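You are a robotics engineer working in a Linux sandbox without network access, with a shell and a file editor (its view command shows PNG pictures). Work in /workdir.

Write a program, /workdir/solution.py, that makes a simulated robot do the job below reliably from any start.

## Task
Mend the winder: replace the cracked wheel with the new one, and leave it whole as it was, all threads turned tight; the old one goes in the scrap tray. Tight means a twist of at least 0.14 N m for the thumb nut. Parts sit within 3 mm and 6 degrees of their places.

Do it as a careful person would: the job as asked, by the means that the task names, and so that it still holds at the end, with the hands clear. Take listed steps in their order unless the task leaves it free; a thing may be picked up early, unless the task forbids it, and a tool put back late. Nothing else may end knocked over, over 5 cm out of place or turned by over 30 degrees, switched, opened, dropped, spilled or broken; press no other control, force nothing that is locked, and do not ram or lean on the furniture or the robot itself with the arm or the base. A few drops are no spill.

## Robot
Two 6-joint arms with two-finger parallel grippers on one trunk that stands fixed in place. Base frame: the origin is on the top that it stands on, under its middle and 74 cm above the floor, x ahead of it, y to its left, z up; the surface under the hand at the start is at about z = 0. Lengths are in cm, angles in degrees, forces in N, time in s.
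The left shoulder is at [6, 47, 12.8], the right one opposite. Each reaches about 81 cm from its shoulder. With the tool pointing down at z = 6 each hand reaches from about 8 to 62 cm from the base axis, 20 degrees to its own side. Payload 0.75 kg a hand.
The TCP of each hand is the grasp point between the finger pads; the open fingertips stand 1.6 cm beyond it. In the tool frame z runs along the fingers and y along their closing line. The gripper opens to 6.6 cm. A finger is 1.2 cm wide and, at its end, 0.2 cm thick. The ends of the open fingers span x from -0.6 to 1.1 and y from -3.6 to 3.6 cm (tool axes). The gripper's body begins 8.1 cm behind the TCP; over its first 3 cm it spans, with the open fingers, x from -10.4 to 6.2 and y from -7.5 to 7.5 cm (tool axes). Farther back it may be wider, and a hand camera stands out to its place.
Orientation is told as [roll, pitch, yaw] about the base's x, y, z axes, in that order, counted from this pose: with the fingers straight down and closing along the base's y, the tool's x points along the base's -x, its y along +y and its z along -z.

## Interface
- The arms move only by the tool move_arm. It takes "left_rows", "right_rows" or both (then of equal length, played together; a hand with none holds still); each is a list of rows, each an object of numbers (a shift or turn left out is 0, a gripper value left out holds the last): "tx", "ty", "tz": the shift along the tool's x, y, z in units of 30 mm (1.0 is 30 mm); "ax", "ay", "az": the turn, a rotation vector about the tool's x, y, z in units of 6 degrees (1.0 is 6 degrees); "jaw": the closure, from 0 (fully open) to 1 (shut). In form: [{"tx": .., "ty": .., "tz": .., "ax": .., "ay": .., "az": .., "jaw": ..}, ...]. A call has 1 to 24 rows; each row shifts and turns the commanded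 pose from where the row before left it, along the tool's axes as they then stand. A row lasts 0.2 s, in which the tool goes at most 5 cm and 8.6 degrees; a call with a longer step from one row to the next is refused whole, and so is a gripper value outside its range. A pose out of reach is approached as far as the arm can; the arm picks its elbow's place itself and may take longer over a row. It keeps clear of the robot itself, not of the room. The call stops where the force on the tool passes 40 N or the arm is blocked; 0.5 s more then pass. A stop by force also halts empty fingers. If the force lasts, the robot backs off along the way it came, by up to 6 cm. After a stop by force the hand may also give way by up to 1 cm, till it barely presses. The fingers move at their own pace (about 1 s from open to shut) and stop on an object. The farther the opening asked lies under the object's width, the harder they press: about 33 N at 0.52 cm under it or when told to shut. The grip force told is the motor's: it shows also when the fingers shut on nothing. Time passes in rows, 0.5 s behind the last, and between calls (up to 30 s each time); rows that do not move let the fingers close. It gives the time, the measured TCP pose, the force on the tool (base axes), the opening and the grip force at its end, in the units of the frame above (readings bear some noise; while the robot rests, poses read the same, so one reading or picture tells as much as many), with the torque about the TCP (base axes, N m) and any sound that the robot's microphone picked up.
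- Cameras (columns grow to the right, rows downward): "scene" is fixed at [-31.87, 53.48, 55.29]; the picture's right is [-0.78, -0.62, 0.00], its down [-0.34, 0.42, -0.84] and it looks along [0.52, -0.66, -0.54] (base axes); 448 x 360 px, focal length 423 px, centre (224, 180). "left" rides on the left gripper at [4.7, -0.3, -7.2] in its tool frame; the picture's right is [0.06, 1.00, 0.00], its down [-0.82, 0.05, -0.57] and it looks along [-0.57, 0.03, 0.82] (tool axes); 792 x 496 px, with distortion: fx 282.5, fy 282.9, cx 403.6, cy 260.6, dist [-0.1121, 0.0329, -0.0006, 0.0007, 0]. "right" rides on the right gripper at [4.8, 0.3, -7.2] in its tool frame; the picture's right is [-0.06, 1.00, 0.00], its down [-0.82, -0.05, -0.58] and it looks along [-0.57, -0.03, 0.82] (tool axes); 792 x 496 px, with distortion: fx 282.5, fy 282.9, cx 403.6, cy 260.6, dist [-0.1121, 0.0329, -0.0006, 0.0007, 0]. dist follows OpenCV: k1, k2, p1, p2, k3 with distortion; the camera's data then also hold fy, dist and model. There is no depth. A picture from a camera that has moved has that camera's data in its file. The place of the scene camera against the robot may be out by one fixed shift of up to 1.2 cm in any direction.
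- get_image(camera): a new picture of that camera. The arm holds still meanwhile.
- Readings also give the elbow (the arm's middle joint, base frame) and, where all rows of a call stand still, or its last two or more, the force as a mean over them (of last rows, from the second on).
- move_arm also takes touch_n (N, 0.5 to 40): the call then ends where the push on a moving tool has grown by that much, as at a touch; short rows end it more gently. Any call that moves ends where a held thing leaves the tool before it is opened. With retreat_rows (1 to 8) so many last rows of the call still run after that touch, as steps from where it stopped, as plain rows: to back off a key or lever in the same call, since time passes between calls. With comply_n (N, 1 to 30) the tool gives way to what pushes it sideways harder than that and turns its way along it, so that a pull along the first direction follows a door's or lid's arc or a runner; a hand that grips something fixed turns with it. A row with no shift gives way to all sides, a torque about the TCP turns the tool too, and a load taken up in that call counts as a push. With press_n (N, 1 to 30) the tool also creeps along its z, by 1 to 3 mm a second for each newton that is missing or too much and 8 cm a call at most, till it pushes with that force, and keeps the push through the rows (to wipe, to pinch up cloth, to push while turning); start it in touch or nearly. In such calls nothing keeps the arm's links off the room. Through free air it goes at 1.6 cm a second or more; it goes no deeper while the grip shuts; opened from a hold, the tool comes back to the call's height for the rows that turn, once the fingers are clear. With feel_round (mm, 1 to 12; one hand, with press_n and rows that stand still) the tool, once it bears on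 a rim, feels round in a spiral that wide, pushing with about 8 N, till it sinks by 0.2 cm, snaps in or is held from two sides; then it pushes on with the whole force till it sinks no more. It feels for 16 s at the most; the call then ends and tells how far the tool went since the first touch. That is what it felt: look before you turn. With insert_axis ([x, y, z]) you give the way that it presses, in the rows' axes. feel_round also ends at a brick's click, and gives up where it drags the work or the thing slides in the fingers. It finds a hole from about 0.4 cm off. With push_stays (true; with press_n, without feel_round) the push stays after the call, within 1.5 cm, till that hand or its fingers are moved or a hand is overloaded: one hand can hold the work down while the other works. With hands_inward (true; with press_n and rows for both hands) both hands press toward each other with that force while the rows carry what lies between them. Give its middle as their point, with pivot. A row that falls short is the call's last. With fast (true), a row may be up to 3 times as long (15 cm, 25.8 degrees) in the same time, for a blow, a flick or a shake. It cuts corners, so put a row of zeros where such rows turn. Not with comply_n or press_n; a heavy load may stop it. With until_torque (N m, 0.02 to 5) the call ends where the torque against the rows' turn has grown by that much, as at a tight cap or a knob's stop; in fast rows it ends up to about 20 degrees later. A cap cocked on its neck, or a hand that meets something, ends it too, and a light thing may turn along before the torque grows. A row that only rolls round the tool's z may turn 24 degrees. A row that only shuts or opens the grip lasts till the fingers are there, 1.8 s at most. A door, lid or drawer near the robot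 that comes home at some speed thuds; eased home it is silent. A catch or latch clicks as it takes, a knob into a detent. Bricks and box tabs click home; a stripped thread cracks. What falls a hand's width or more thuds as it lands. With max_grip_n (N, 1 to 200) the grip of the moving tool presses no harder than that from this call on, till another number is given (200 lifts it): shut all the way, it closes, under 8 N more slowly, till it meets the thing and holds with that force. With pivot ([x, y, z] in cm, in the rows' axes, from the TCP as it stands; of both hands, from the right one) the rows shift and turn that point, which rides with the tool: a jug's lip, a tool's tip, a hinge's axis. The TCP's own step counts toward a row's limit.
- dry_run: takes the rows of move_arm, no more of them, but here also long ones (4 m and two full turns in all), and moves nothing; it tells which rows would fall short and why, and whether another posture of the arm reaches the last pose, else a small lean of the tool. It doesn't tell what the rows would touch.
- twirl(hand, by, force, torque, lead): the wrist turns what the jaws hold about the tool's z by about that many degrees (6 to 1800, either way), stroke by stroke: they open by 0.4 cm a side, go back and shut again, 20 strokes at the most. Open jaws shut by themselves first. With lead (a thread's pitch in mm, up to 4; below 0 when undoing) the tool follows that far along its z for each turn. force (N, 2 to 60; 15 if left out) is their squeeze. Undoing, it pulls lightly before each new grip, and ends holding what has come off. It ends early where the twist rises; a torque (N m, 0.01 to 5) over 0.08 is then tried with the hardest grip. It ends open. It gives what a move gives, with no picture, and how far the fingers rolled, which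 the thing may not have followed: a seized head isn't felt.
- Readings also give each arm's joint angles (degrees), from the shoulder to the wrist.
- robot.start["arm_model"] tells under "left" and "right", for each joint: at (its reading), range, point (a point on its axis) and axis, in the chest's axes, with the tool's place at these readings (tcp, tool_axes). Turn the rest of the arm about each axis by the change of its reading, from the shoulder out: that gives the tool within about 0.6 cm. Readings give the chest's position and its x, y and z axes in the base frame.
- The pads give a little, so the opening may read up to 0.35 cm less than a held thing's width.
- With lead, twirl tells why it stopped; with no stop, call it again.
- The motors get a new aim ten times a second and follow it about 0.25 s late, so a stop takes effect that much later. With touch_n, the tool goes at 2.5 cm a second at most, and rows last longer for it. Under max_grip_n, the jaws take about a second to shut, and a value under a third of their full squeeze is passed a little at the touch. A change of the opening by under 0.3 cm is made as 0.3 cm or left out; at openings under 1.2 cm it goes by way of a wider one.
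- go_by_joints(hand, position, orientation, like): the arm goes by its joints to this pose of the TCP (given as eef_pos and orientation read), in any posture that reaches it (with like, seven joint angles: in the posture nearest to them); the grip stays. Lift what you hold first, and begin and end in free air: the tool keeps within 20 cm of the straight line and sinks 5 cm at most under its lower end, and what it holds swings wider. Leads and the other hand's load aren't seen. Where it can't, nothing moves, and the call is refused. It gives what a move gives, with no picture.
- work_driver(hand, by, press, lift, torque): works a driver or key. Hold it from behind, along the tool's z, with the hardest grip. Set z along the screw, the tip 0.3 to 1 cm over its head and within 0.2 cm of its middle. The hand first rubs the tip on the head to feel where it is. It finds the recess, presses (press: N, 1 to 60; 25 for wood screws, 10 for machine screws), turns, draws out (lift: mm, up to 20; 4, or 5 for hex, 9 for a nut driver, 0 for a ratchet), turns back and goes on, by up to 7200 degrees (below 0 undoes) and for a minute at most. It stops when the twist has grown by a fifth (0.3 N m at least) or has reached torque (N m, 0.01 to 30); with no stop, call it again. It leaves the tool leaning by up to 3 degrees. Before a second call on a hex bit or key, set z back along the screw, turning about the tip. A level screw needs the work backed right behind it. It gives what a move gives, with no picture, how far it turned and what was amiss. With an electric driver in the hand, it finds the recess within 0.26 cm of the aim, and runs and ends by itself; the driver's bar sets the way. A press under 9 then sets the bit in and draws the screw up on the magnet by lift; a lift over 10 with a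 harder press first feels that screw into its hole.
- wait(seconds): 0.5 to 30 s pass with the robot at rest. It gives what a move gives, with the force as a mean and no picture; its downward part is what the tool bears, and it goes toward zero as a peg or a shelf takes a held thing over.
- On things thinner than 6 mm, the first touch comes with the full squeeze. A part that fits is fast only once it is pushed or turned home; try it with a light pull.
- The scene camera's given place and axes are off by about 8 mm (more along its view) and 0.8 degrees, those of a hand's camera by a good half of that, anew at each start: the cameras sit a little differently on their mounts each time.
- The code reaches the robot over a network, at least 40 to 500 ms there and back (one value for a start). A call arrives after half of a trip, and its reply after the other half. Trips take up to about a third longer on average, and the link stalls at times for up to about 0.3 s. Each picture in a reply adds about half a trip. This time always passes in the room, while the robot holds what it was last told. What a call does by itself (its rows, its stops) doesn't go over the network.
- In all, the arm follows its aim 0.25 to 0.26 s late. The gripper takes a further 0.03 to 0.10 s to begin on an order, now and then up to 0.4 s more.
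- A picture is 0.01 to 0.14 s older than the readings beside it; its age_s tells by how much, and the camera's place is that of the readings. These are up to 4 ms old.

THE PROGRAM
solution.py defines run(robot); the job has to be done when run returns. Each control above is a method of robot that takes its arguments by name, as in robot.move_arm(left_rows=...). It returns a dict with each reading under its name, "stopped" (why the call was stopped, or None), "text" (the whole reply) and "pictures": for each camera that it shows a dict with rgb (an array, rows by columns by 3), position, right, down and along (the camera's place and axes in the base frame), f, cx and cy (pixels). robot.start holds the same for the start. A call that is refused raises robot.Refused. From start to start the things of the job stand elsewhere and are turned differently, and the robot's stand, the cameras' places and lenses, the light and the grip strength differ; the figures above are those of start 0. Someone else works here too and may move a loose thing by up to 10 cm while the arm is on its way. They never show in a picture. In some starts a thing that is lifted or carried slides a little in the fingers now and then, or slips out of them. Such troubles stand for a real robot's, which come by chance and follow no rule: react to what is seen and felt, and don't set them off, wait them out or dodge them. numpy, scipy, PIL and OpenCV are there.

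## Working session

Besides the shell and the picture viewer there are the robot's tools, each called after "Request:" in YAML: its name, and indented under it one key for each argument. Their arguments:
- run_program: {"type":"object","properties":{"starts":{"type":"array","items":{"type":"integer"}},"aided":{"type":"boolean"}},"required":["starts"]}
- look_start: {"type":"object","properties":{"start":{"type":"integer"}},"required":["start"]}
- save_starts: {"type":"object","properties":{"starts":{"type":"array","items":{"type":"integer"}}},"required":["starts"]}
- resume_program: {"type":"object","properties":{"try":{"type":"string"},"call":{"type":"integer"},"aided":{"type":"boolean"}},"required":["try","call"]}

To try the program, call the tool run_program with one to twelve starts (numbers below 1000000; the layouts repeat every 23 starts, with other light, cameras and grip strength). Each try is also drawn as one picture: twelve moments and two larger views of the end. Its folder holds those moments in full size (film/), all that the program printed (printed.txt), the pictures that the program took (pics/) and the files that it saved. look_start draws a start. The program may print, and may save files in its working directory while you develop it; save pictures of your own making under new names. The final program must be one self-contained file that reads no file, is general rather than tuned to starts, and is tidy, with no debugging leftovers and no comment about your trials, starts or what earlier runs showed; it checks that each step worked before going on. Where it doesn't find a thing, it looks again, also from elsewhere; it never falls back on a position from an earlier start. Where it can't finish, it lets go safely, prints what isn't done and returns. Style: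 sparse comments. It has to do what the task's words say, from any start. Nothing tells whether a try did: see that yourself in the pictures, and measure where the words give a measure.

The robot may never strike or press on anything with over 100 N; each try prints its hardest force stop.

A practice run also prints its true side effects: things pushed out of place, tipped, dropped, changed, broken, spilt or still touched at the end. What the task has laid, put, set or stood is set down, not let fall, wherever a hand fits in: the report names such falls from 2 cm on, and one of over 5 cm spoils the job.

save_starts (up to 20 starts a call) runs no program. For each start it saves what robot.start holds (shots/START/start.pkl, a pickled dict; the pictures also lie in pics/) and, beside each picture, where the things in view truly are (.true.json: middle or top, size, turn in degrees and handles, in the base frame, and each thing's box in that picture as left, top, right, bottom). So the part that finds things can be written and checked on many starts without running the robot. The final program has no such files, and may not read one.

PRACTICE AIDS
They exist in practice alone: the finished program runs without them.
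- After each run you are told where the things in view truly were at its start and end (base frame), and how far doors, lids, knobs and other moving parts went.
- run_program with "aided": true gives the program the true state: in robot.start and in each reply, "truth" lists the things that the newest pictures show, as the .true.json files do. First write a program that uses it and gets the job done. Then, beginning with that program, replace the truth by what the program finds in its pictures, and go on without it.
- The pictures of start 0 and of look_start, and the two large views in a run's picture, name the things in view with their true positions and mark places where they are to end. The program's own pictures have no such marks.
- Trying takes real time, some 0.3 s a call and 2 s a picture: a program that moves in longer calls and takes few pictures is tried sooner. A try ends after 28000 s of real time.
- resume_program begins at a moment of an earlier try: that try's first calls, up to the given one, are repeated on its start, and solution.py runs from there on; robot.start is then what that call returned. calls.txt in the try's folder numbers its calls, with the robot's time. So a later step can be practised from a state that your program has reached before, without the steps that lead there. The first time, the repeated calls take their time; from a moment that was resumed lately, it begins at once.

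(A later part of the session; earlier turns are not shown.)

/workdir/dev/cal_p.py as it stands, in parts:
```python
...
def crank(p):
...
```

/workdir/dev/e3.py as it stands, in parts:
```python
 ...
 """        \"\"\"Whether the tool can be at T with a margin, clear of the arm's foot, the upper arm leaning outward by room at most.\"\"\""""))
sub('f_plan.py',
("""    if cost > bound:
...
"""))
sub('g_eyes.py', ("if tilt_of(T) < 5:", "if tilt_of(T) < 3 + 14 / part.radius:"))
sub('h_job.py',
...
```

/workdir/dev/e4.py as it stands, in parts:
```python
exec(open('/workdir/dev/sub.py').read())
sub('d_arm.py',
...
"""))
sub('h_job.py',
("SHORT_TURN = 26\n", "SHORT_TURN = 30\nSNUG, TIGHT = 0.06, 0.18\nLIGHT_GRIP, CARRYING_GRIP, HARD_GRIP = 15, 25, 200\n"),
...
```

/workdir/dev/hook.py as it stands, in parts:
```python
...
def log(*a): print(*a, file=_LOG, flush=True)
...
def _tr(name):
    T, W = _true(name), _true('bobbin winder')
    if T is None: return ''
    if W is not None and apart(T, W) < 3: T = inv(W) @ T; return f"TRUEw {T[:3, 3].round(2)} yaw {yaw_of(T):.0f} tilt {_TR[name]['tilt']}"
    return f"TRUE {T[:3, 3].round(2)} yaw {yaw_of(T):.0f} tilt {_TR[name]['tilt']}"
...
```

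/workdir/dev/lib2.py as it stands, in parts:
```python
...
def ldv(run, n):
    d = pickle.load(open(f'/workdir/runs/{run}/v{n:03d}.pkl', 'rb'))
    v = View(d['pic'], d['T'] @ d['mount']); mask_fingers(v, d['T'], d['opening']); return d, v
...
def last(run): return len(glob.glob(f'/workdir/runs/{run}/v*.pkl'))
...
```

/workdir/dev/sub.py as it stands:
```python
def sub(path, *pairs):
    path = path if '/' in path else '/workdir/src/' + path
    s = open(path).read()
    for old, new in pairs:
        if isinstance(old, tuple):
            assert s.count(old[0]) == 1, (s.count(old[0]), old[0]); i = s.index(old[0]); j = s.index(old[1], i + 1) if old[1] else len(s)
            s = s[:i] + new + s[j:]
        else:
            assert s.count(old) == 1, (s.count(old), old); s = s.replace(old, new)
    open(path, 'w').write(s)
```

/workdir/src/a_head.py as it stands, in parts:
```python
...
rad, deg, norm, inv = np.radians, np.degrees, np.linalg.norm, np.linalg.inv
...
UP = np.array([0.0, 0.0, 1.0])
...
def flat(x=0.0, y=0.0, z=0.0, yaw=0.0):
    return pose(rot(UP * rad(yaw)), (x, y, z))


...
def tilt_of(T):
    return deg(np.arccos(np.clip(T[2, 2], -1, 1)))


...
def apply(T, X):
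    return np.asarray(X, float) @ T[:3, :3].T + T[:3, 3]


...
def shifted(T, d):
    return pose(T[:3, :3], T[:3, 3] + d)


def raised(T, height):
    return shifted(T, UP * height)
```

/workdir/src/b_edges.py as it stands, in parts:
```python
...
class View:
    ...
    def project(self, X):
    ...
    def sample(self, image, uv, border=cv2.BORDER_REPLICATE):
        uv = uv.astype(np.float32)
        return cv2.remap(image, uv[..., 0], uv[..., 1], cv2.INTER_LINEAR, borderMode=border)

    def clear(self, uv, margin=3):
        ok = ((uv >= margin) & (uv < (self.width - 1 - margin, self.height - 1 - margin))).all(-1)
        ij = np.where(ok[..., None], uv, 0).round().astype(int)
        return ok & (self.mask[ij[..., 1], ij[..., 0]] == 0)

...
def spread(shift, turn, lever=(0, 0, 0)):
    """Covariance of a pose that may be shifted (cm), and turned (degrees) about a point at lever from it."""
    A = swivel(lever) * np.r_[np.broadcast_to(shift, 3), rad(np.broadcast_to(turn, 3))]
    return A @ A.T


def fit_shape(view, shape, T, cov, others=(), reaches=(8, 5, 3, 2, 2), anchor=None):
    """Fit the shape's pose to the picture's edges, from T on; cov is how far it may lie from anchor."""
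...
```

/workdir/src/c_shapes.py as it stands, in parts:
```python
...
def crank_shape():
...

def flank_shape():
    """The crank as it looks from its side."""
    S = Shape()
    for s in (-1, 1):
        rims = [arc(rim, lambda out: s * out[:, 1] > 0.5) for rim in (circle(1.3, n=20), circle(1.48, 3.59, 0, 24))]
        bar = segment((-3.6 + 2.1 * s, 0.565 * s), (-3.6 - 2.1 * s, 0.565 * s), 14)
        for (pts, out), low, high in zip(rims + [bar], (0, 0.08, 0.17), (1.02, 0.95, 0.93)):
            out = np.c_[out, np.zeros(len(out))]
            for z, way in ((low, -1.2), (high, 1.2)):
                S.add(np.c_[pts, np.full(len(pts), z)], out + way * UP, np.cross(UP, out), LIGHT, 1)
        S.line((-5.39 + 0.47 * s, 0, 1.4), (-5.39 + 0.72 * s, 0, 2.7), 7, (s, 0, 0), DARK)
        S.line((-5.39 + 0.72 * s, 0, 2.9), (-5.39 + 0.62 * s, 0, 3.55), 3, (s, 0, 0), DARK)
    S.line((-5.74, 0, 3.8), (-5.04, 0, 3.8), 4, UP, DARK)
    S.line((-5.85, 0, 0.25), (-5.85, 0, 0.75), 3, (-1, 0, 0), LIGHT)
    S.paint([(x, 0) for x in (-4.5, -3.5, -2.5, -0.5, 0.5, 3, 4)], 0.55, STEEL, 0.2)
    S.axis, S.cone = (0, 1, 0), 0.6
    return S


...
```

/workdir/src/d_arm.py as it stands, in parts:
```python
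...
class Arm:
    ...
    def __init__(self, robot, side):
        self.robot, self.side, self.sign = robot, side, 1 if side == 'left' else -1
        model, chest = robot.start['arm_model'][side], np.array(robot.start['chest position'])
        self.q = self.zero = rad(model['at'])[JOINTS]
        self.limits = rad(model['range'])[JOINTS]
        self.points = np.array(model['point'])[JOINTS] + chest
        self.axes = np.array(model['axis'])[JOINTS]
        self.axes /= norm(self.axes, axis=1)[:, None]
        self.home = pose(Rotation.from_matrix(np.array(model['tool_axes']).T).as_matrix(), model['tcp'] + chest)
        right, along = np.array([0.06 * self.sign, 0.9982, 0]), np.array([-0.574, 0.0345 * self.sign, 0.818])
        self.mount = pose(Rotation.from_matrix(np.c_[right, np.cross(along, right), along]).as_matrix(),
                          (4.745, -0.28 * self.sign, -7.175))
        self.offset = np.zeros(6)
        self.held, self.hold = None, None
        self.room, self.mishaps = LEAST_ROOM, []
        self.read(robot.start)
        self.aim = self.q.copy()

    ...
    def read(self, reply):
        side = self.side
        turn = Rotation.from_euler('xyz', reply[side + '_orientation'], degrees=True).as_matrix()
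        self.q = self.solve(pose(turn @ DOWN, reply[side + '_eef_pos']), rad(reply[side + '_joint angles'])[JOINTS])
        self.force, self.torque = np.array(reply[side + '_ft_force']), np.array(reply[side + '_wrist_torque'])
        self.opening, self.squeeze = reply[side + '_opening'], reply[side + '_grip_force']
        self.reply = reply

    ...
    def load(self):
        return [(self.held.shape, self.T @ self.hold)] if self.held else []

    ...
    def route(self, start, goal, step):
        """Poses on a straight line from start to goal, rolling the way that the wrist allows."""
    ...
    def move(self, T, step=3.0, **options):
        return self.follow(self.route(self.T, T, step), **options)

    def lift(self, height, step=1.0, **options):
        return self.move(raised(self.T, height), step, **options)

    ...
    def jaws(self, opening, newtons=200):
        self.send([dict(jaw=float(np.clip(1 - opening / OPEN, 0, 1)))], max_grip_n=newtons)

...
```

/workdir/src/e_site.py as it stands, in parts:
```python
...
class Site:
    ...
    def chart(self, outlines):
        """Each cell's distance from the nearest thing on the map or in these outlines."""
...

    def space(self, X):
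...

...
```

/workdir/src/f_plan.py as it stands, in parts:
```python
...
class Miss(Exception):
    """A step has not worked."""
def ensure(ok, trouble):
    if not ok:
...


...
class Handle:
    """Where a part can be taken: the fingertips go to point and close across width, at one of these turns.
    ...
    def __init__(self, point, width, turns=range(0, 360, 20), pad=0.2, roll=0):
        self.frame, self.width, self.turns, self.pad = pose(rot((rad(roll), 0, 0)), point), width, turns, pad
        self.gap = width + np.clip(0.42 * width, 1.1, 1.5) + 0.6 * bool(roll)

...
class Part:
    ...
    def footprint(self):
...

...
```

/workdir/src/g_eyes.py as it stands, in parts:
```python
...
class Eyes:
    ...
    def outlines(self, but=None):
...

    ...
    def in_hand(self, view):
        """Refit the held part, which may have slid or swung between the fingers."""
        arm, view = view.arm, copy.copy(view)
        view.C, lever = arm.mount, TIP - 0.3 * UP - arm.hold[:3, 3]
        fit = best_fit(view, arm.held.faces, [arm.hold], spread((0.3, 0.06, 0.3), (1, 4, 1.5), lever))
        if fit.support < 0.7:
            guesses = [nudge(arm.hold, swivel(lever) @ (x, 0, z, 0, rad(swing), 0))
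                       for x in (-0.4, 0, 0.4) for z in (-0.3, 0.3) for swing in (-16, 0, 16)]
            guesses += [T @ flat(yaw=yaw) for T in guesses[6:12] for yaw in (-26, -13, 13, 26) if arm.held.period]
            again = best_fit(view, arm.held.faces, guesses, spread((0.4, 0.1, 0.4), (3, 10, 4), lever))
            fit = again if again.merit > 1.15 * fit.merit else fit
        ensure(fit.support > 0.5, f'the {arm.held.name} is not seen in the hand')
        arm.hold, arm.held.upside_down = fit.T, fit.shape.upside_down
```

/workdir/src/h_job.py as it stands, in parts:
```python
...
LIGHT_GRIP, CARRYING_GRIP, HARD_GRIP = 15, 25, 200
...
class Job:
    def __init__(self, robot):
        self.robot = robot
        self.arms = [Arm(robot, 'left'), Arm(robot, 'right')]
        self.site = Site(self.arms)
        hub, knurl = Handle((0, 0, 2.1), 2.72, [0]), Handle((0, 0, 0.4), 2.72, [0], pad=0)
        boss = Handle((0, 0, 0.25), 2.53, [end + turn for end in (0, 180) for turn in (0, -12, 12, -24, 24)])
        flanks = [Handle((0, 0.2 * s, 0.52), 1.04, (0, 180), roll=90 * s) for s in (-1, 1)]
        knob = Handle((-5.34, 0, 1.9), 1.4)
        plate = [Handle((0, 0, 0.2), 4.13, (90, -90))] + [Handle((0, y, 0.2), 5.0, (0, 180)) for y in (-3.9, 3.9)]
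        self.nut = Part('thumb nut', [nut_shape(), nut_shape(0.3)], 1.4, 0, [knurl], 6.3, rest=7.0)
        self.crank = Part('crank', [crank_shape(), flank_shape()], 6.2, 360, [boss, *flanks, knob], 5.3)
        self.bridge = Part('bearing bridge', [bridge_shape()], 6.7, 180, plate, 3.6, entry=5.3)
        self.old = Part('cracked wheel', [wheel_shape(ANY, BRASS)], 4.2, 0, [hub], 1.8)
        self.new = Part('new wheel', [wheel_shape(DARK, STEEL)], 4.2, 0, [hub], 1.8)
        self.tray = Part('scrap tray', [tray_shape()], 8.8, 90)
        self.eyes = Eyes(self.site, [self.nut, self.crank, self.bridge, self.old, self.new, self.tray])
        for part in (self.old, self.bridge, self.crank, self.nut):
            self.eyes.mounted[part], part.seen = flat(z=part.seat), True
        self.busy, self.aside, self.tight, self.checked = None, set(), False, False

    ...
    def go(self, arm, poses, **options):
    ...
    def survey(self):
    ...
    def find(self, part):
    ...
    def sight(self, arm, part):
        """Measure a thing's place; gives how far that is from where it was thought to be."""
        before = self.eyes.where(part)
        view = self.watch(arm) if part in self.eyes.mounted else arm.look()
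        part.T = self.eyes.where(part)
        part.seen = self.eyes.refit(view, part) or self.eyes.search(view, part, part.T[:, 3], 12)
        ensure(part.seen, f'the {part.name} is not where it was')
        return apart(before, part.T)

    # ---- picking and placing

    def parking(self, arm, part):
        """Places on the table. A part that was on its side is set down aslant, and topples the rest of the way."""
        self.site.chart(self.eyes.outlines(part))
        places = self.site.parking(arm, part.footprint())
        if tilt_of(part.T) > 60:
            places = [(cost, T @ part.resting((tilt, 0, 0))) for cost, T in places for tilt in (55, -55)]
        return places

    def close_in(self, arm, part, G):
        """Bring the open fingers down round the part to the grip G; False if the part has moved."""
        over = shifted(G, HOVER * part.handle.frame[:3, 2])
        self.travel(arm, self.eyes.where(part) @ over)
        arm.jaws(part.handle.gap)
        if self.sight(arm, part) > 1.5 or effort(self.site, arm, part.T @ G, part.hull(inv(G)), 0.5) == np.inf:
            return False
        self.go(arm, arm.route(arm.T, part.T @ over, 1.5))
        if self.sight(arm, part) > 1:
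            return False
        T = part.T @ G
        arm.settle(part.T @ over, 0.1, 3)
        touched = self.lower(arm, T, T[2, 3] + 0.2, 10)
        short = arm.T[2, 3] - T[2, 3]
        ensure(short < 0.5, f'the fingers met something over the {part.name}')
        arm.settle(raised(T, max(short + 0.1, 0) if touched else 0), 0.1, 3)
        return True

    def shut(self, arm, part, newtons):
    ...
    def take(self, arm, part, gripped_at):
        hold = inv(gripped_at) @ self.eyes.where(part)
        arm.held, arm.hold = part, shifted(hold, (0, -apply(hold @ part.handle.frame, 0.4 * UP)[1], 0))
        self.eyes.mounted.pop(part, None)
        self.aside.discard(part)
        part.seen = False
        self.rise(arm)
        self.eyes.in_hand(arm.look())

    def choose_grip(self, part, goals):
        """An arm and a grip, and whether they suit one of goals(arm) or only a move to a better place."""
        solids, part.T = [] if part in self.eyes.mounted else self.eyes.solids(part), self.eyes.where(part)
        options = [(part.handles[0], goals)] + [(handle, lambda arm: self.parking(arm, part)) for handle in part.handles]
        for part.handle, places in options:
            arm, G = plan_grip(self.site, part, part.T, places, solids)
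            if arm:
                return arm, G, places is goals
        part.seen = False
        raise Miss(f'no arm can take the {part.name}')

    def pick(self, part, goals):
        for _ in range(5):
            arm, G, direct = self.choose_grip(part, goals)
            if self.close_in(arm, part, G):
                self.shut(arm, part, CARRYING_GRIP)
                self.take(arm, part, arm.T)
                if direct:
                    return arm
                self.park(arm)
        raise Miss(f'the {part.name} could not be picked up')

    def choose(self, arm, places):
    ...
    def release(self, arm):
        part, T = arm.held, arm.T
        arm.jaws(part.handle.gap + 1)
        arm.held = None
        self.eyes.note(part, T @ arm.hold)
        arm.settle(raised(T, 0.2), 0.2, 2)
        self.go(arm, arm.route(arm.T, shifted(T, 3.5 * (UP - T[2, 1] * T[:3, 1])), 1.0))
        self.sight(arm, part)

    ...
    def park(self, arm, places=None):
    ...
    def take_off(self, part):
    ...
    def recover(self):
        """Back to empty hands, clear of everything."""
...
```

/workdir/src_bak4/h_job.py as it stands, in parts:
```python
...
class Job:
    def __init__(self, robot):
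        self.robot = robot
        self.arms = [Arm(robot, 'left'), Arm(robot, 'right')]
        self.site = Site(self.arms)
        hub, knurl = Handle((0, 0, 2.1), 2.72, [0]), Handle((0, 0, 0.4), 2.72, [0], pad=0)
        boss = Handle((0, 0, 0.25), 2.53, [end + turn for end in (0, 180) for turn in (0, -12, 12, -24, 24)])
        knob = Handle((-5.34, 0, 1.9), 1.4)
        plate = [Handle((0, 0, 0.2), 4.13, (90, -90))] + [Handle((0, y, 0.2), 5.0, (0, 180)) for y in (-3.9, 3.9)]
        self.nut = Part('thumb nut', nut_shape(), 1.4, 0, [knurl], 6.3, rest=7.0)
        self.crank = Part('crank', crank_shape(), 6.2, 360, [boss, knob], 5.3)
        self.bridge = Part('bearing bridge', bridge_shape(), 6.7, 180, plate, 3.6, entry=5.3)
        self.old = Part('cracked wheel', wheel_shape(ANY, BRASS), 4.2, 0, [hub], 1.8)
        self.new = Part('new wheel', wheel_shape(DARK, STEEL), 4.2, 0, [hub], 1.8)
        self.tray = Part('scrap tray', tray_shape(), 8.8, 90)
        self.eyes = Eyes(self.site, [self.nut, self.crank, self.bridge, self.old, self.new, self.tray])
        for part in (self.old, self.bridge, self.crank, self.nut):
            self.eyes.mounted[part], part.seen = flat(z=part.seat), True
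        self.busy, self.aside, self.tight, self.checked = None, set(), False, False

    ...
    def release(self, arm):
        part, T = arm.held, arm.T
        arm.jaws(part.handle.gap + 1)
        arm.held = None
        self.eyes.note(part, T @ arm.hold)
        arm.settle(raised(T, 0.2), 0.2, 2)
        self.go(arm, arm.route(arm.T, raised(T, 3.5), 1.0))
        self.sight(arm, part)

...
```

Request:
run_program:
  starts: [149,151,152,153,154,155]
  aided: true

```text
start 149: the program ran to its end; ended at 943 s after 545 calls; force stops 0; side effects: none; picture: runs/033_start149/film.png
truly, at the start (base frame, cm): bobbin winder middle [15.3, 0.5, 3.8], turned -86.0 degrees; new wheel middle [12.8, -21.0, 2.2], turned -130.0 degrees; bearing bridge middle [15.1, 3.5, 4.1], turned -86.0 degrees; crank middle [15.0, 4.0, 7.2], turned -86.0 degrees; thumb nut middle [15.1, 3.5, 7.0], turned -86.0 degrees; cracked wheel middle [15.1, 3.5, 3.5], turned -86.0 degrees; scrap tray top [16.4, 24.6, 0.4], turned -69.0 degrees; winder leaflet middle [40.0, -5.6, 13.3], turned -96.0 degrees; scrap tray middle [16.4, 24.6, 1.3], turned -69.0 degrees; spare wheel board middle [18.5, -27.4, 1.0], turned -121.0 degrees
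truly, at the end (base frame, cm): bobbin winder middle [15.1, 1.1, 3.8], turned -86.0 degrees; new wheel middle [14.9, 4.1, 3.5], turned -157.0 degrees; bearing bridge middle [14.9, 4.1, 4.1], turned -86.0 degrees; crank middle [14.9, 4.6, 7.2], turned -85.0 degrees; thumb nut middle [14.9, 4.1, 7.0], turned -61.0 degrees; cracked wheel middle [16.2, 24.6, 2.1], turned -89.0 degrees; scrap tray top [16.4, 24.6, 0.4], turned -69.0 degrees; spare wheel board middle [18.5, -27.4, 1.0], turned -120.0 degrees; scrap tray middle [16.4, 24.6, 1.3], turned -69.0 degrees; winder leaflet middle [40.0, -5.6, 13.3], turned -96.0 degrees
Trying again: the thumb nut is not where it was
Trying again: the left arm was stopped: out of reach
While clearing up: the left arm was stopped: out of reach
While clearing up: the left arm was stopped: out of reach
While clearing up: the left arm was stopped: out of reach
The winder is mended and the cracked wheel is in the scrap tray.

start 151: the program ran to its end; ended at 1147 s after 622 calls; force stops 0; side effects: none; picture: runs/033_start151/film.png
truly, at the start (base frame, cm): bobbin winder middle [16.2, -3.8, 3.8], turned -64.0 degrees; new wheel middle [10.5, -26.7, 2.5], turned 148.0 degrees; bearing bridge middle [14.9, -1.2, 4.1], turned -64.0 degrees; crank middle [14.6, -0.7, 7.2], turned -64.0 degrees; thumb nut middle [14.9, -1.2, 7.0], turned -64.0 degrees; cracked wheel middle [14.9, -1.2, 3.5], turned -64.0 degrees; scrap tray top [9.7, 27.5, 0.4], turned -70.0 degrees; winder leaflet middle [40.2, 0.2, 13.3], turned -97.0 degrees; spare wheel board middle [15.7, -26.2, 1.0], turned -87.0 degrees; scrap tray middle [9.7, 27.5, 1.3], turned -70.0 degrees
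truly, at the end (base frame, cm): bobbin winder middle [16.0, -3.1, 3.8], turned -65.0 degrees; new wheel middle [14.8, -0.4, 3.5], turned 93.0 degrees; bearing bridge middle [14.7, -0.3, 4.1], turned -65.0 degrees; crank middle [14.6, 0.1, 7.2], turned -64.0 degrees; thumb nut middle [14.8, -0.3, 7.0], turned 5.0 degrees; cracked wheel middle [9.8, 27.6, 2.1], turned -90.0 degrees; scrap tray top [9.7, 27.5, 0.4], turned -70.0 degrees; spare wheel board middle [15.7, -26.2, 1.0], turned -87.0 degrees; scrap tray middle [9.7, 27.5, 1.3], turned -70.0 degrees; winder leaflet middle [40.2, 0.2, 13.3], turned -97.0 degrees
Trying again: the right arm was stopped: stopped in row 3 (right hand): the arm was blocked; the commanded pose is now the measured one
The winder is mended and the cracked wheel is in the scrap tray.

start 152: the program ran to its end; ended at 636 s after 185 calls; force stops 0; side effects: none; picture: runs/033_start152/film.png
truly, at the start (base frame, cm): bobbin winder middle [21.7, 4.4, 3.8], turned -86.0 degrees; new wheel middle [18.6, -16.7, 2.4], turned 118.0 degrees; bearing bridge middle [21.5, 7.4, 4.1], turned -86.0 degrees; crank middle [21.4, 7.9, 7.2], turned -86.0 degrees; thumb nut middle [21.5, 7.4, 7.0], turned -86.0 degrees; cracked wheel middle [21.5, 7.4, 3.5], turned -86.0 degrees; scrap tray top [15.0, 25.0, 0.4], turned -61.0 degrees; winder leaflet middle [45.0, -0.5, 13.3], turned -79.0 degrees; scrap tray middle [15.0, 25.0, 1.3], turned -61.0 degrees; spare wheel board middle [17.1, -23.2, 1.0], turned -109.0 degrees
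truly, at the end (base frame, cm): bobbin winder middle [21.7, 4.5, 3.8], turned -85.0 degrees; new wheel middle [18.6, -16.7, 2.4], turned 118.0 degrees; bearing bridge middle [21.4, 7.5, 4.1], turned -85.0 degrees; crank middle [32.6, 32.2, 5.6], turned -166.0 degrees; thumb nut middle [33.5, 34.8, 0.8], turned -84.0 degrees; cracked wheel middle [21.4, 7.5, 3.5], turned -85.0 degrees; scrap tray top [15.0, 25.0, 0.4], turned -61.0 degrees; winder leaflet middle [45.0, -0.5, 13.3], turned -79.0 degrees; spare wheel board middle [17.1, -23.2, 1.0], turned -109.0 degrees; scrap tray middle [15.0, 25.0, 1.3], turned -61.0 degrees
Trying again: no arm can take the crank
Trying again: no arm can take the crank
Trying again: no arm can take the crank
Trying again: no arm can take the crank
Trying again: no arm can take the crank
Trying again: no arm can take the crank
Not done: the crank could not be brought to its place

start 153: the program ran to its end; ended at 893 s after 299 calls; force stops 0; side effects: none; picture: runs/033_start153/film.png
truly, at the start (base frame, cm): bobbin winder middle [18.5, -7.0, 3.8], turned -58.0 degrees; new wheel middle [25.6, -33.5, 1.7], turned 24.0 degrees; bearing bridge middle [17.0, -4.4, 4.1], turned -58.0 degrees; crank middle [16.7, -4.0, 7.2], turned -58.0 degrees; thumb nut middle [17.0, -4.4, 7.0], turned -58.0 degrees; cracked wheel middle [17.0, -4.4, 3.5], turned -58.0 degrees; scrap tray top [15.7, 22.8, 0.4], turned -69.0 degrees; winder leaflet middle [42.7, -4.2, 13.3], turned -94.0 degrees; scrap tray middle [15.7, 22.8, 1.3], turned -69.0 degrees; spare wheel board middle [14.1, -28.4, 1.0], turned -78.0 degrees
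truly, at the end (base frame, cm): bobbin winder middle [18.5, -7.0, 3.8], turned -58.0 degrees; new wheel middle [25.6, -33.5, 1.7], turned 24.0 degrees; bearing bridge middle [17.0, -4.4, 4.1], turned -58.0 degrees; crank middle [49.7, -37.4, 1.3], turned -62.0 degrees; thumb nut middle [34.3, -40.3, 0.8], turned -35.0 degrees; cracked wheel middle [16.9, -4.5, 3.5], turned -58.0 degrees; scrap tray top [15.7, 22.8, 0.4], turned -69.0 degrees; scrap tray middle [15.7, 22.8, 1.3], turned -69.0 degrees; winder leaflet middle [42.7, -4.2, 13.3], turned -94.0 degrees; spare wheel board middle [14.1, -28.4, 1.0], turned -78.0 degrees
Trying again: there is no room to turn the nut over
Trying again: the right arm was stopped: stopped in row 6 (right hand): the arm was blocked (forearm on something outside); the commanded pose is now the measured one
Trying again: the crank is not where it was
Trying again: the crank cannot be placed as it is held
While clearing up: the crank is not where it was
Trying again: the crank cannot be placed as it is held
While clearing up: the crank cannot be placed as it is held
While clearing up: the crank is not where it was
Trying again: the crank is not where it was
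Trying again: the crank is not where it was
Trying again: the crank is not where it was
Not done: the crank could not be brought to its place

start 154: the program ran to its end; ended at 1112 s after 549 calls; force stops 0; side effects: none; picture: runs/033_start154/film.png
truly, at the start (base frame, cm): bobbin winder middle [16.6, -5.0, 3.8], turned -92.0 degrees; new wheel middle [26.2, -27.0, 2.4], turned 34.0 degrees; bearing bridge middle [16.7, -2.0, 4.1], turned -92.0 degrees; crank middle [16.7, -1.5, 7.2], turned -92.0 degrees; thumb nut middle [16.7, -2.0, 7.0], turned -92.0 degrees; cracked wheel middle [16.7, -2.0, 3.5], turned -92.0 degrees; scrap tray top [16.1, 22.2, 0.4], turned -125.0 degrees; winder leaflet middle [44.4, -8.0, 13.3], turned -94.0 degrees; spare wheel board middle [20.2, -25.3, 1.0], turned -100.0 degrees; scrap tray middle [16.1, 22.2, 1.3], turned -125.0 degrees
truly, at the end (base frame, cm): bobbin winder middle [16.6, -5.0, 3.8], turned -92.0 degrees; new wheel middle [16.7, -2.0, 3.5], turned -137.0 degrees; bearing bridge middle [16.7, -2.0, 4.1], turned -92.0 degrees; crank middle [16.7, -1.5, 4.4], turned -93.0 degrees; thumb nut middle [16.7, -2.0, 7.0], turned 175.0 degrees; cracked wheel middle [16.0, 22.5, 2.1], turned -122.0 degrees; scrap tray top [16.1, 22.2, 0.4], turned -125.0 degrees; spare wheel board middle [20.2, -25.3, 1.0], turned -100.0 degrees; scrap tray middle [16.1, 22.2, 1.3], turned -125.0 degrees; winder leaflet middle [44.4, -8.0, 13.3], turned -94.0 degrees; folded teal t-shirt middle [30.6, 72.6, 3.0], turned -89.0 degrees
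Trying again: there is no room to turn the nut over
Trying again: the left arm was stopped: out of reach
While clearing up: the left arm was stopped: out of reach
While clearing up: the left arm was stopped: out of reach
Trying again: the crank found no clear place to lie on
While clearing up: the crank found no clear place to lie on
While clearing up: the crank cannot be placed as it is held
Trying again: the crank found no clear place to lie on
While clearing up: the crank found no clear place to lie on
The winder is mended and the cracked wheel is in the scrap tray.

start 155: the program ran to its end; ended at 971 s after 450 calls; force stops 0; side effects: none; picture: runs/033_start155/film.png
truly, at the start (base frame, cm): bobbin winder middle [15.3, -1.5, 3.8], turned -75.0 degrees; new wheel middle [26.4, -33.9, 2.5], turned -132.0 degrees; bearing bridge middle [14.5, 1.4, 4.1], turned -75.0 degrees; crank middle [14.4, 1.9, 7.2], turned -75.0 degrees; thumb nut middle [14.5, 1.4, 7.0], turned -75.0 degrees; cracked wheel middle [14.5, 1.4, 3.5], turned -75.0 degrees; scrap tray top [19.2, 19.4, 0.4], turned -105.0 degrees; winder leaflet middle [44.5, -0.2, 13.3], turned -99.0 degrees; spare wheel board middle [21.8, -32.7, 1.0], turned -75.0 degrees; scrap tray middle [19.2, 19.4, 1.3], turned -105.0 degrees
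truly, at the end (base frame, cm): bobbin winder middle [15.3, -1.3, 3.8], turned -75.0 degrees; new wheel middle [14.5, 1.6, 3.5], turned -137.0 degrees; bearing bridge middle [14.5, 1.6, 4.1], turned -75.0 degrees; crank middle [41.1, -41.9, 1.3], turned 177.0 degrees; thumb nut middle [38.5, 34.5, 0.8], turned -48.0 degrees; cracked wheel middle [18.9, 19.7, 2.1], turned -79.0 degrees; scrap tray top [19.2, 19.4, 0.4], turned -105.0 degrees; spare wheel board middle [21.8, -32.8, 1.0], turned -75.0 degrees; scrap tray middle [19.2, 19.4, 1.3], turned -105.0 degrees; winder leaflet middle [44.5, -0.2, 13.3], turned -99.0 degrees; folded teal t-shirt middle [30.6, 72.6, 3.0], turned -89.0 degrees; folded teal t-shirt middle [31.2, 73.2, 1.0], turned -91.0 degrees
Trying again: the crank is not seen in the hand
While clearing up: the crank cannot be placed as it is held
Trying again: the crank is not where it was
Trying again: the crank is not seen in the hand
While clearing up: the crank is not seen in the hand
While clearing up: the crank is not seen in the hand
Trying again: the crank is not seen in the hand
While clearing up: the crank cannot be placed as it is held
While clearing up: the crank cannot be placed as it is held
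Trying again: the crank is not where it was
Trying again: the crank is not where it was
Trying again: the crank is not where it was
Trying again: the crank cannot be placed as it is held
Not done: the crank could not be brought to its place
```

```bash
cd /workdir; cat > dev/cl.sh <<'E'
#!/bin/bash
# cl.sh RUN FROM N [SKIP]: terse log
awk -v p="$2" '$0~p{f=1} f' /workdir/runs/$1/log.txt | grep -v "^      \[" | awk '/^    look/{l=$2;next}{if(l){printf "#%s",l;l=""};print}' | grep -v "${X:-^#[0-9]* *winder}" | sed -E 's/  +/ /g; s/\[ /[/g; s/ \]/]/g; s/( [01]\.[0-9]+\/[0-9]+){5,}/ .../; s/([0-9]\.[0-9])[0-9]([] ])/\1\2/g' | cut -c1-${W:-150} | tail -n +${4:-1} | head -${3:-40}
E
chmod +x dev/cl.sh; echo 149; dev/cl.sh 033_start149 "DROP crank" 26; echo 154;  dev/cl.sh 033_start154 "DROP crank" 44
```

```text
149
154
```

```bash
cd /workdir; for s in 149 151 152 153 154 155; do echo $s $(grep -c "DROP" runs/033_start$s/log.txt) $(grep -c "no side" runs/033_start$s/log.txt); done; echo 149; dev/cl.sh 033_start149 "TAKE_OFF crank|plan crank" 20; echo 154;  dev/cl.sh 033_start154 "plan crank" 44
```

```text
149 0 0
151 1 0
152 1 0
153 0 0
154 0 0
155 1 0
149
 plan crank [0. 0. 0.2] ('left', array([-0. , 18. , 69.3])) 0.2s
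 CLOSE_IN left crank t=371
 refit crank 0.90/81 True w[-0.0 0.0 5.2] [0. 0. -0.] TRUEw [0.0 0.0 5.3] yaw -0 tilt 0
 refit crank 0.93/86 True w[-0.0 0. 5.2] [0. 0. 0.] TRUEw [0.0 0.0 5.3] yaw -0 tilt 0
 lower left 7.2 10.0 touched False dz 0.0 
 TAKE left crank t=382
#38 in_hand 0.85/58 hold [0.1 -0. 1.8] [-7.6 16.6 154.6] at w[-0.2 -0.0 10.3] [0. 0.3 0.2] TRUEw [-0.1 0.0 10.3] yaw 1 tilt 0
RECOVER t=397
FIND crank t=402
#39 search crank 20.0 ... True [21.6 37.7 0.1] [0. 0. 104.3] TRUE [21.5 38.0 0.] yaw 105 tilt 0
TAKE_OFF crank t=407
 plan crank [0. 0. 0.2] ('left', array([0. , 6. , -51.7])) 0.3s
 CLOSE_IN left crank t=407
#40 refit crank 0.99/93 True [21.8 37.3 0.2] [0. 0. 103.9] TRUE [21.5 38.0 0.] yaw 105 tilt 0
#41 refit crank 0.98/92 True [21.8 37.3 0.2] [0. 0. 104.] TRUE [21.5 38.0 0.] yaw 105 tilt 0
 lower left 2.2 10.0 touched False dz -0.0 
 TAKE left crank t=420
#42 in_hand 0.72/51 hold [0.1 0.0 1.8] [3. 7. -155.1] at [21.8 37.3 5.7] [-0.2 1.4 103.] TRUE [21.5 38.0 5.5] yaw 104 tilt 0
 CARRY left t=421
#43 in_hand 0.70/50 hold [0.1 0.0 1.9] [3.1 7.2 -155.4] at [45.1 38.8 5.2] [-0.1 -0.8 165.] TRUE [44.9 39.2 4.9] yaw 166 tilt 3
154
 plan crank [0. 0. 0.2] ('left', array([-0. , 12. , 65.7])) 0.2s
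 CLOSE_IN left crank t=357
 refit crank 0.90/84 True w[-0.0 0.0 5.2] [0. 0. 0.1] TRUEw [0.0 -0.0 5.3] yaw 0 tilt 0
 refit crank 0.86/81 True w[0. 0.0 5.2] [0. 0. 0.1] TRUEw [0.0 -0.0 5.3] yaw 0 tilt 0
 lower left 7.2 10.0 touched False dz -0.1 
 TAKE left crank t=378
#29 in_hand 0.91/63 hold [0.3 -0.0 1.7] [-5. 11. 155.7] at w[0.0 0.1 10.1] [0.2 0.6 0.2] TRUEw [0.1 0.0 10.2] yaw 0 tilt 0
RECOVER t=392
FIND crank t=398
#30 search crank 20.0 ... True [39.4 31.8 -0.1] [-1.1 8.9 125.6] TRUE [39.2 30.4 -2.8] yaw 124 tilt 164
TAKE_OFF crank t=402
 plan crank [0. 0. 0.2] ('left', array([1.1, -8.9, -54.4])) 0.3s
 CLOSE_IN left crank t=402
#31 refit crank 0.64/60 True [39.9 31.3 0.7] [-1.3 11.2 125.8] TRUE [39.2 30.4 -2.8] yaw 124 tilt 164
#32 refit crank 0.92/86 True [39.8 31.3 1.3] [1.4 16.7 125.1] TRUE [39.2 30.4 -2.8] yaw 124 tilt 164
 lower left 3.4 10.0 touched False dz -0.1 
 TAKE left crank t=420
#33 in_hand 0.70/58 hold [0.1 0.0 1.9] [-0. 0.5 -179.7] at [39.6 31.2 7.1] [1.5 17.1 124.2] TRUE [39.1 30.3 3.1] yaw 124 tilt 164
 CARRY left t=422
#34 in_hand 0.75/61 hold [0.1 -0. 1.9] [-0. 1.9 -179.6] at [41.1 28.6 5.5] [-0.4 1. -179.6] TRUE [40.3 27.9 2.7] yaw 180 tilt 178
 SET_DOWN left t=425
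 lower left 2.4 6.0 touched True dz 2.6 [40.7 28.5 1.1] [-0.1 -0.6 179.7]
!! MISS in set_down : the crank found no clear place to lie on
RECOVER t=431
 CARRY left t=431
#35 in_hand 0.42/34 0.79/65 hold [0.0 -0.0 1.7] [-0.1 19.9 -175.3] at [41.0 28.4 5.9] [0.2 17.7 -169.5] TRUE [40.5 27.8 1.8] yaw -170 tilt 164
 SET_DOWN left t=435
 lower left 2.2 6.0 touched True dz 2.7 [41.1 28.6 1.2] [-0.3 -0.3 -164.9]
!! MISS in set_down : the crank found no clear place to lie on
 CARRY left t=443
#36 in_hand 0.52/43 0.84/70 hold [-0.1 -0.0 1.8] [4.1 34.7 -169.5] at [41.2 28.6 5.8] [-2.6 14.6 174.8] TRUE [40.8 27.9 1.9] yaw 174 tilt 164
LET_GO left t=446
 lower left 0.0 6.0 touched True dz 1.3 [34.9 28.6 1.1] [-2.6 14.4 174.8]
FIND crank t=460
#37 search crank 20.0 ... True [34.4 28.8 0.1] [-1.9 12.4 174.5] TRUE [34.4 28.0 -2.8] yaw 174 tilt 164
TAKE_OFF crank t=462
 plan crank [0. 0. 0.2] ('left', array([1.9, -12.4, -5.5])) 0.2s
 CLOSE_IN left crank t=462
#38 refit crank 0.93/87 True [35. 28.4 1.3] [-2.6 16.8 175.3] TRUE [34.4 28.0 -2.8] yaw 174 tilt 164
#39 refit crank 0.93/87 True [35. 28.4 1.4] [-2.9 18.4 175.1] TRUE [34.4 28.0 -2.8] yaw 174 tilt 164
 lower left 3.5 10.0 touched False dz -0.3 
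 TAKE left crank t=480
#40 in_hand 0.73/60 hold [0.2 0. 1.9] [-0. -0. 179.9] at [34.9 28.3 7.1] [-2.9 17.9 174.5] TRUE [34.3 27.9 3.] yaw 174 tilt 164
 CARRY left t=482
```

```bash
cd /workdir; echo 151; dev/cl.sh 033_start151 "DROP crank" 20; echo 152; dev/cl.sh 033_start152 "DROP crank" 4; echo 155;  dev/cl.sh 033_start155 "DROP crank" 40
```

```text
151
 DROP crank
FIND crank t=456
!! MISS in find : the right arm was stopped: stopped in row 3 (right hand): the arm was blocked; the commanded pose is now the measured one
RECOVER t=458
FIND crank t=458
#39 search crank 20.0 ... True [29.4 -30.8 0.2] [0. 0. -83.5] TRUE [29.0 -31.1 0.] yaw -83 tilt 0
TAKE_OFF crank t=464
 plan crank [0. 0. 0.2] ('right', array([0. , 0. , -95.5])) 0.4s
 CLOSE_IN right crank t=464
#40 refit crank 0.99/94 True [29.3 -31.1 -0.0] [0. 0. -83.5] TRUE [29.0 -31.1 0.] yaw -83 tilt 0
#41 refit crank 0.95/91 True [29.3 -31.1 -0.0] [0. 0. -83.4] TRUE [29.0 -31.1 0.] yaw -83 tilt 0
 lower right 2.0 10.0 touched False dz -0.0 
 TAKE right crank t=478
#42 in_hand 0.60/41 0.64/43 hold [0.3 -0. 1.5] [-0.3 0.5 -12.9] at [29.4 -31.0 6.] [0.4 0.2 -82.9] TRUE [29.0 -31.1 6.] yaw -83 tilt 0
 CARRY right t=480
#43 in_hand 0.61/42 0.63/44 hold [0.2 -0.0 1.6] [-0.1 -0.5 -13.7] at [31.9 -32.8 5.4] [0.1 -0.5 45.7] TRUE [31.6 -32.9 5.4] yaw 45 tilt 1
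 SET_DOWN right t=486
 lower right 2.2 6.0 touched True dz 1.5 [31.9 -32.9 0.0] [0. -0.1 44.9]
 RELEASE right t=492
#44 refit crank 0.97/93 True [31.9 -32.9 0.0] [0. 0. 44.8] TRUE [31.6 -32.9 0.] yaw 44 tilt 0
152
 DROP crank
FIND crank t=331
#27 search crank 20.0 ... False TRUE [32.0 32.0 0.] yaw -166 tilt 89
#28 search crank 20.0 ... False TRUE [32.0 32.0 0.] yaw -166 tilt 89
155
 DROP crank
FIND crank t=393
#36 search crank 20.0 ... True [18.3 -26.9 1.6] [-90.5 -2. 29.6] TRUE [17.0 -25.0 -0.7] yaw 31 tilt 90
TAKE_OFF crank t=396
 plan crank [0. 0. 0.2] None 0.5s
 plan crank [0. 0. 0.2] None 0.5s
 plan crank [0. -0.2 0.5] None 0.2s
 plan crank [0. 0.2 0.5] ('right', array([-0.5, 4. , 29.5])) 0.3s
 CLOSE_IN right crank t=396
#37 refit crank 0.71/59 True [18.4 -26.8 1.8] [-92. -2.5 30.7] TRUE [17.0 -25.0 -0.7] yaw 31 tilt 90
#38 refit crank 0.69/56 True [18.4 -26.8 1.7] [-92.3 -2.4 30.6] TRUE [17.0 -25.0 -0.7] yaw 31 tilt 90
 lower right 3.3 10.0 touched False dz -0.1 
 TAKE right crank t=418
#39!! MISS in in_hand : the crank is not seen in the hand 0.40/28 0.40/28
RECOVER t=419
 CARRY right t=419
#40 in_hand 0.37/25 0.50/37 hold [0.3 -0.4 1.1] [89.9 -25.5 0.4] at [15.2 -20.9 8.3] [-53.2 -15.7 -11.4] TRUE [15.0 -19.3 6.4] yaw 0 tilt 54
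 CARRY right t=423
#41 in_hand 0.52/38 0.54/39 hold [0.3 -0.4 1.0] [89.9 -25.5 0.6] at [15.3 -21.0 8.4] [-55.4 0.5 -14.9] TRUE [15.4 -19.3 5.5] yaw -4 tilt 54
 SET_DOWN right t=426
 lower right 2.6 6.0 touched True dz 1.8 [15.5 -20.5 1.5] [-54.2 0.2 -15.]
 RELEASE right t=431
#42 refit crank 0.38/32 False TRUE [15.8 -18.0 -0.7] yaw -13 tilt 90
 search crank 12.0 ... True [15.7 -19.9 1.7] [-89.6 -2.6 -10.5] TRUE [15.8 -18.0 -0.7] yaw -13 tilt 90
TAKE_OFF bearing bridge t=442
 plan bearing bridge [0. 0. 0.2] ('left', array([-0. , 9. , 14.2])) 0.1s
 CLOSE_IN left bearing bridge t=442
 refit bearing bridge 0.87/91 True w[-0. -0.0 3.5] [0. 0. -0.] TRUEw [-0.0 -0.0 3.6] yaw 0 tilt 0
 refit bearing bridge 0.86/82 True w[-0. -0.0 3.6] [0. 0. -0.2] TRUEw [-0.0 -0.0 3.6] yaw 0 tilt 0
 lower left 5.5 10.0 touched False dz 0.0 
 TAKE left bearing bridge t=456
#45 in_hand 0.94/83 hold [0.1 0.0 1.6] [-8.9 0.1 89.4] at w[-0.1 0.0 10.1] [0.1 0.4 -0.] TRUEw [-0.0 0.1 10.1] yaw 0 tilt 1
 CARRY left t=458
#46 in_hand 0.87/78 hold [0.1 0.0 1.6] [-8.9 0.1 89.3] at [27.3 32.8 5.9] [0.2 -1.2 -104.8] TRUE [26.2 32.9 5.9] yaw -104 tilt 1
 SET_DOWN left t=461
 lower left 2.1 6.0 touched True dz 1.6 [27.4 32.8 0.1] [-0.4 -0.2 -105.5]
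 RELEASE left t=465
#47 refit bearing bridge 0.91/106 True [27.4 32.8 0.0] [0. 0. -105.6] TRUE [26.3 33. 0.] yaw -105 tilt 0
THROW_OUT cracked wheel t=468
 plan cracked wheel [0. 0. 2.1] ('left', array([0. , 9. , 4.2])) 0.1s
```

```bash
cd /workdir; cat > /tmp/b.py <<'E'
exec(open('/workdir/dev/lib2.py').read())
S=crank_shape(); R={}
K=np.array([(-5.35+a,b,1.0) for a,b in ((0,0),(.25,0),(-.25,0),(0,.25),(0,-.25))]); B=np.array([(x,0,1.0) for x in (-3.6,-3.2,-2.8,-2.4,-2)])
for r in sorted(glob.glob('/workdir/runs/03[03]_*')+glob.glob('/workdir/runs/029_*')):
    run=r.split('/')[-1]
    for n in range(1,last(run)):
        d=pickle.load(open(f'{r}/v{n:03d}.pkl','rb'))
        t=next((t for t in d['truth'] or [] if t['name']=='crank' and 'centre' in t),None)
        if not t or 40<t['tilt']<140 or 'crank' in d['mounted']: continue
        if norm((d['T']@d['mount'])[:3,3]-t['centre'])>36: continue
        e=pickle.load(open(f'{r}/v{n+1:03d}.pkl','rb')); d,v=ldv(run,n)
        T=d['T']@(e if e['held']=='crank' else d)['hold'] if d['held']=='crank' else e['parts']['crank']
        if T is None or norm(T[:2,3]-t['centre'][:2])>2.5 or d['held'] not in (None,'crank'): continue
        f=fit_shape(v,S,T,spread(.3,3))
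        if f.support<.6: continue
        uk,ub=v.project(apply(f.T,K)),v.project(apply(f.T,B))
        if not (v.clear(uk).all() and v.clear(ub).sum()>2): continue
        k,b=(np.median(np.log(v.sample(v.img,u[None])[0]+5),0) for u in (uk,ub[v.clear(ub)]))
        R.setdefault((t['tilt']>90, bool(d['held']), norm(v.C[:3,3]-t['centre'])>20),[]).append((k[0]-k[2],b[0]-b[2],k[0]-k[2]-b[0]+b[2],k.mean()-b.mean()))
for k,x in sorted(R.items()):
    print('upside,held,far',k,len(x)); print(np.percentile(x,[0,3,20,50,80,97,100],axis=0).T.round(2)[[0,2,3]])
E
python3 /tmp/b.py
```

```text
upside,held,far (False, False, np.False_) 86
[[ 0.27  0.3   0.46  0.6   0.72  0.81  0.85]
 [ 0.15  0.24  0.37  0.5   0.65  0.81  0.83]
 [-2.07 -1.99 -1.67 -1.25 -0.9  -0.66 -0.49]]
upside,held,far (False, False, np.True_) 45
[[ 0.3   0.33  0.51  0.69  0.77  0.83  0.93]
 [ 0.1   0.25  0.5   0.58  0.72  0.81  0.96]
 [-2.19 -2.05 -1.76 -1.36 -0.96 -0.73 -0.61]]
upside,held,far (False, True, np.False_) 74
[[ 0.18  0.23  0.41  0.53  0.65  0.76  0.79]
 [ 0.13  0.14  0.28  0.51  0.63  0.74  0.8 ]
 [-2.05 -2.   -1.89 -1.56 -1.03 -0.67 -0.12]]
upside,held,far (True, False, np.False_) 8
[[ 0.08  0.08  0.08  0.11  0.13  0.13  0.13]
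 [-0.06 -0.06 -0.02  0.    0.01  0.09  0.11]
 [-0.6  -0.49 -0.08  0.16  0.2   0.21  0.21]]
upside,held,far (True, False, np.True_) 4
[[ 0.    0.    0.01  0.07  0.14  0.17  0.18]
 [-0.02 -0.02 -0.01  0.    0.01  0.01  0.01]
 [-0.02 -0.02 -0.01  0.    0.03  0.07  0.07]]
upside,held,far (True, True, np.False_) 14
[[ 0.08  0.09  0.13  0.15  0.18  0.25  0.26]
 [-0.04 -0.03 -0.02 -0.    0.02  0.09  0.13]
 [-0.74 -0.6  -0.18  0.05  0.21  0.52  0.65]]
```

```bash
cd /workdir; cat > /tmp/e.py <<'E'
exec(open('/workdir/dev/sub.py').read())
sub('c_shapes.py',("def flank_shape():",'''def knob_is_under(view, T):
    """Whether the crank shows its bare bar where the knob should stand."""
    uv = view.project(apply(T, [np.linspace((a, 0, 1), (b, 0, 1), 5) for a, b in ((-5.6, -5.1), (-4, -2.6))]))
    end, bar = np.median(np.log(view.sample(view.img, uv) + 5), 1)
    return view.clear(uv).all() and abs(end - bar).max() < 0.4


def flank_shape():'''))
sub('f_plan.py',(" + 0.6 * bool(roll)"," + bool(roll)"))
sub('h_job.py',("[boss, *flanks, knob]","[boss, knob]"),
("        flanks = [Handle((0, 0.2 * s, 0.52), 1.04, (0, 180), roll=90 * s) for s in (-1, 1)]\n",""),
(('        """Places on the table. A part','    def close_in'),'''        self.site.chart(self.eyes.outlines(part))
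        return self.site.parking(arm, part.footprint())

'''),
("-apply(hold @ part.handle.frame, 0.4 * UP)[1]","-apply(hold @ part.handle.frame, 0.4 * UP)[1]"),
("shifted(T, 3.5 * (UP - T[2, 1] * T[:3, 1]))","raised(T, 3.5)"),
("""        ensure(part.seen, f'the {part.name} is not where it was')
""","""        ensure(part.seen, f'the {part.name} is not where it was')
        if part is self.crank and part not in self.eyes.mounted:
            part.upside_down |= tilt_of(part.T) < 60 and knob_is_under(view, part.T)
"""),
("""        options = [(part.handles[0], goals)] + [(handle, lambda arm: self.parking(arm, part)) for handle in part.handles]
""","""        options = [(part.handles[0], goals)] + [(handle, lambda arm: self.parking(arm, part)) for handle in part.handles]
        if tilt_of(part.T) > 60:
            side = np.sign(part.T[2, 1])
            options = [(Handle((0, 0.5 * side, 0.5), 1.0, (0, 180), roll=-90 * side), lambda arm: [(0, part.T)])]
"""),
("""            if self.close_in(arm, part, G):
                self.shut(arm, part, CARRYING_GRIP)
                self.take(arm, part, arm.T)
                if direct:
                    return arm
                self.park(arm)
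        raise Miss(f'the {part.name} could not be picked up')
""","""            if not self.close_in(arm, part, G):
                continue
            if part is self.crank and (part.upside_down or tilt_of(part.T) > 60):
                self.push_over(arm, part)
                continue
            self.shut(arm, part, CARRYING_GRIP)
            self.take(arm, part, arm.T)
            if direct:
                return arm
            self.park(arm)
        raise Miss(f'the {part.name} could not be picked up')

    def push_over(self, arm, part):
        \"\"\"With the fingers astride the crank, topple it from its back onto its side, or from its side onto its underside.\"\"\"
        across = arm.T[:3, 1] * (1, 1, 0)
        if part.upside_down:
            way = max((across, -across), key=lambda way: self.site.space(part.T[:3, 3] + 4 * way))
        else:
            way = -across * np.sign(across @ part.T[:3, 2])
        arm.move(shifted(arm.T, 4 * way), 0.5, free=False, touch_n=10)
        self.go(arm, arm.route(arm.T, raised(arm.T, 3.5), 1.0))
        part.upside_down = False
        self.find(part)
"""))
sub('g_eyes.py',("        arm.hold, arm.held.upside_down = fit.T, fit.shape.upside_down","        arm.hold, arm.held.upside_down = fit.T, fit.shape.upside_down"))
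E
python3 /tmp/e.py; cat > dev/res.py <<'E'


# ---- dev: resume with the nut and crank off the winder
_run = run
def run(robot):
    st = _pk.load(open('/workdir/shots/0/start.pkl', 'rb')) if False else None
    log('keys', list(robot.start.keys()))
    if 'arm_model' not in robot.start: robot.start['arm_model'] = _MODEL
    robot.start['pictures'] = {s: robot.get_image(camera=s)['pictures'][s] for s in ('left', 'right')}
    _run(robot)
def _mend(s):
    for a in s.arms: a.jaws(6.6); a.lift(max(0, 14 - a.T[2, 3]))
    for p in (s.nut, s.crank): s.eyes.mounted.pop(p, None); p.seen = False
    s.robot.start['pictures'] = {k: s.robot.get_image(camera=k)['pictures'][k] for k in ('left', 'right')}
    s.survey(); s.crank.T = flat(*_AT)
    for k in range(4):
        try:
            if not s.crank.seen: s.find(s.crank)
            s.take_off(s.crank); log('DONE', _tr('crank')); break
        except Miss as e: log('FAILED', e); s.recover()
Job.mend = _mend
E
python3 - <<'E'
import pickle
m=pickle.load(open('/workdir/shots/0/start.pkl','rb'))['arm_model']
open('/workdir/dev/res.py','a').write('_MODEL = '+repr(m)+'\n')
E
for x in "031_start146 278" "033_start155 393" "033_start154 398" "030_start140 0"; do set -- $x; awk -v t=$2 '{for(i=1;i<=NF;i++) if($i ~ /^[0-9]+\.[0-9]+$/ && $i+0>=t && !d){print FILENAME, $0; d=1}}' runs/$1/calls.txt | cut -c1-140; done; head -3 runs/031_start146/calls.txt | cut -c1-200; grep -n "crank slipped" -A2 runs/030_start140/log.txt | tail -3 | cut -c1-100
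```

```text
runs/031_start146/calls.txt 151 278.4 s move_arm
runs/033_start155/calls.txt 200 393.2 s move_arm
runs/033_start154/calls.txt 163 401.8 s move_arm
runs/030_start140/calls.txt 1 2.3 s move_arm
1 2.5 s move_arm
2 2.6 s get_image
3 4.7 s move_arm
563:!! MISS in mount : the crank slipped out 0.99/114
564-RECOVER  t=516
565-      [517] r [19.84  1.78 12.08] [-0.2  2.1 46.9] F [ -3.3 -10.9  -2.1] Mz 0.08 op 4.2 0.0 
```

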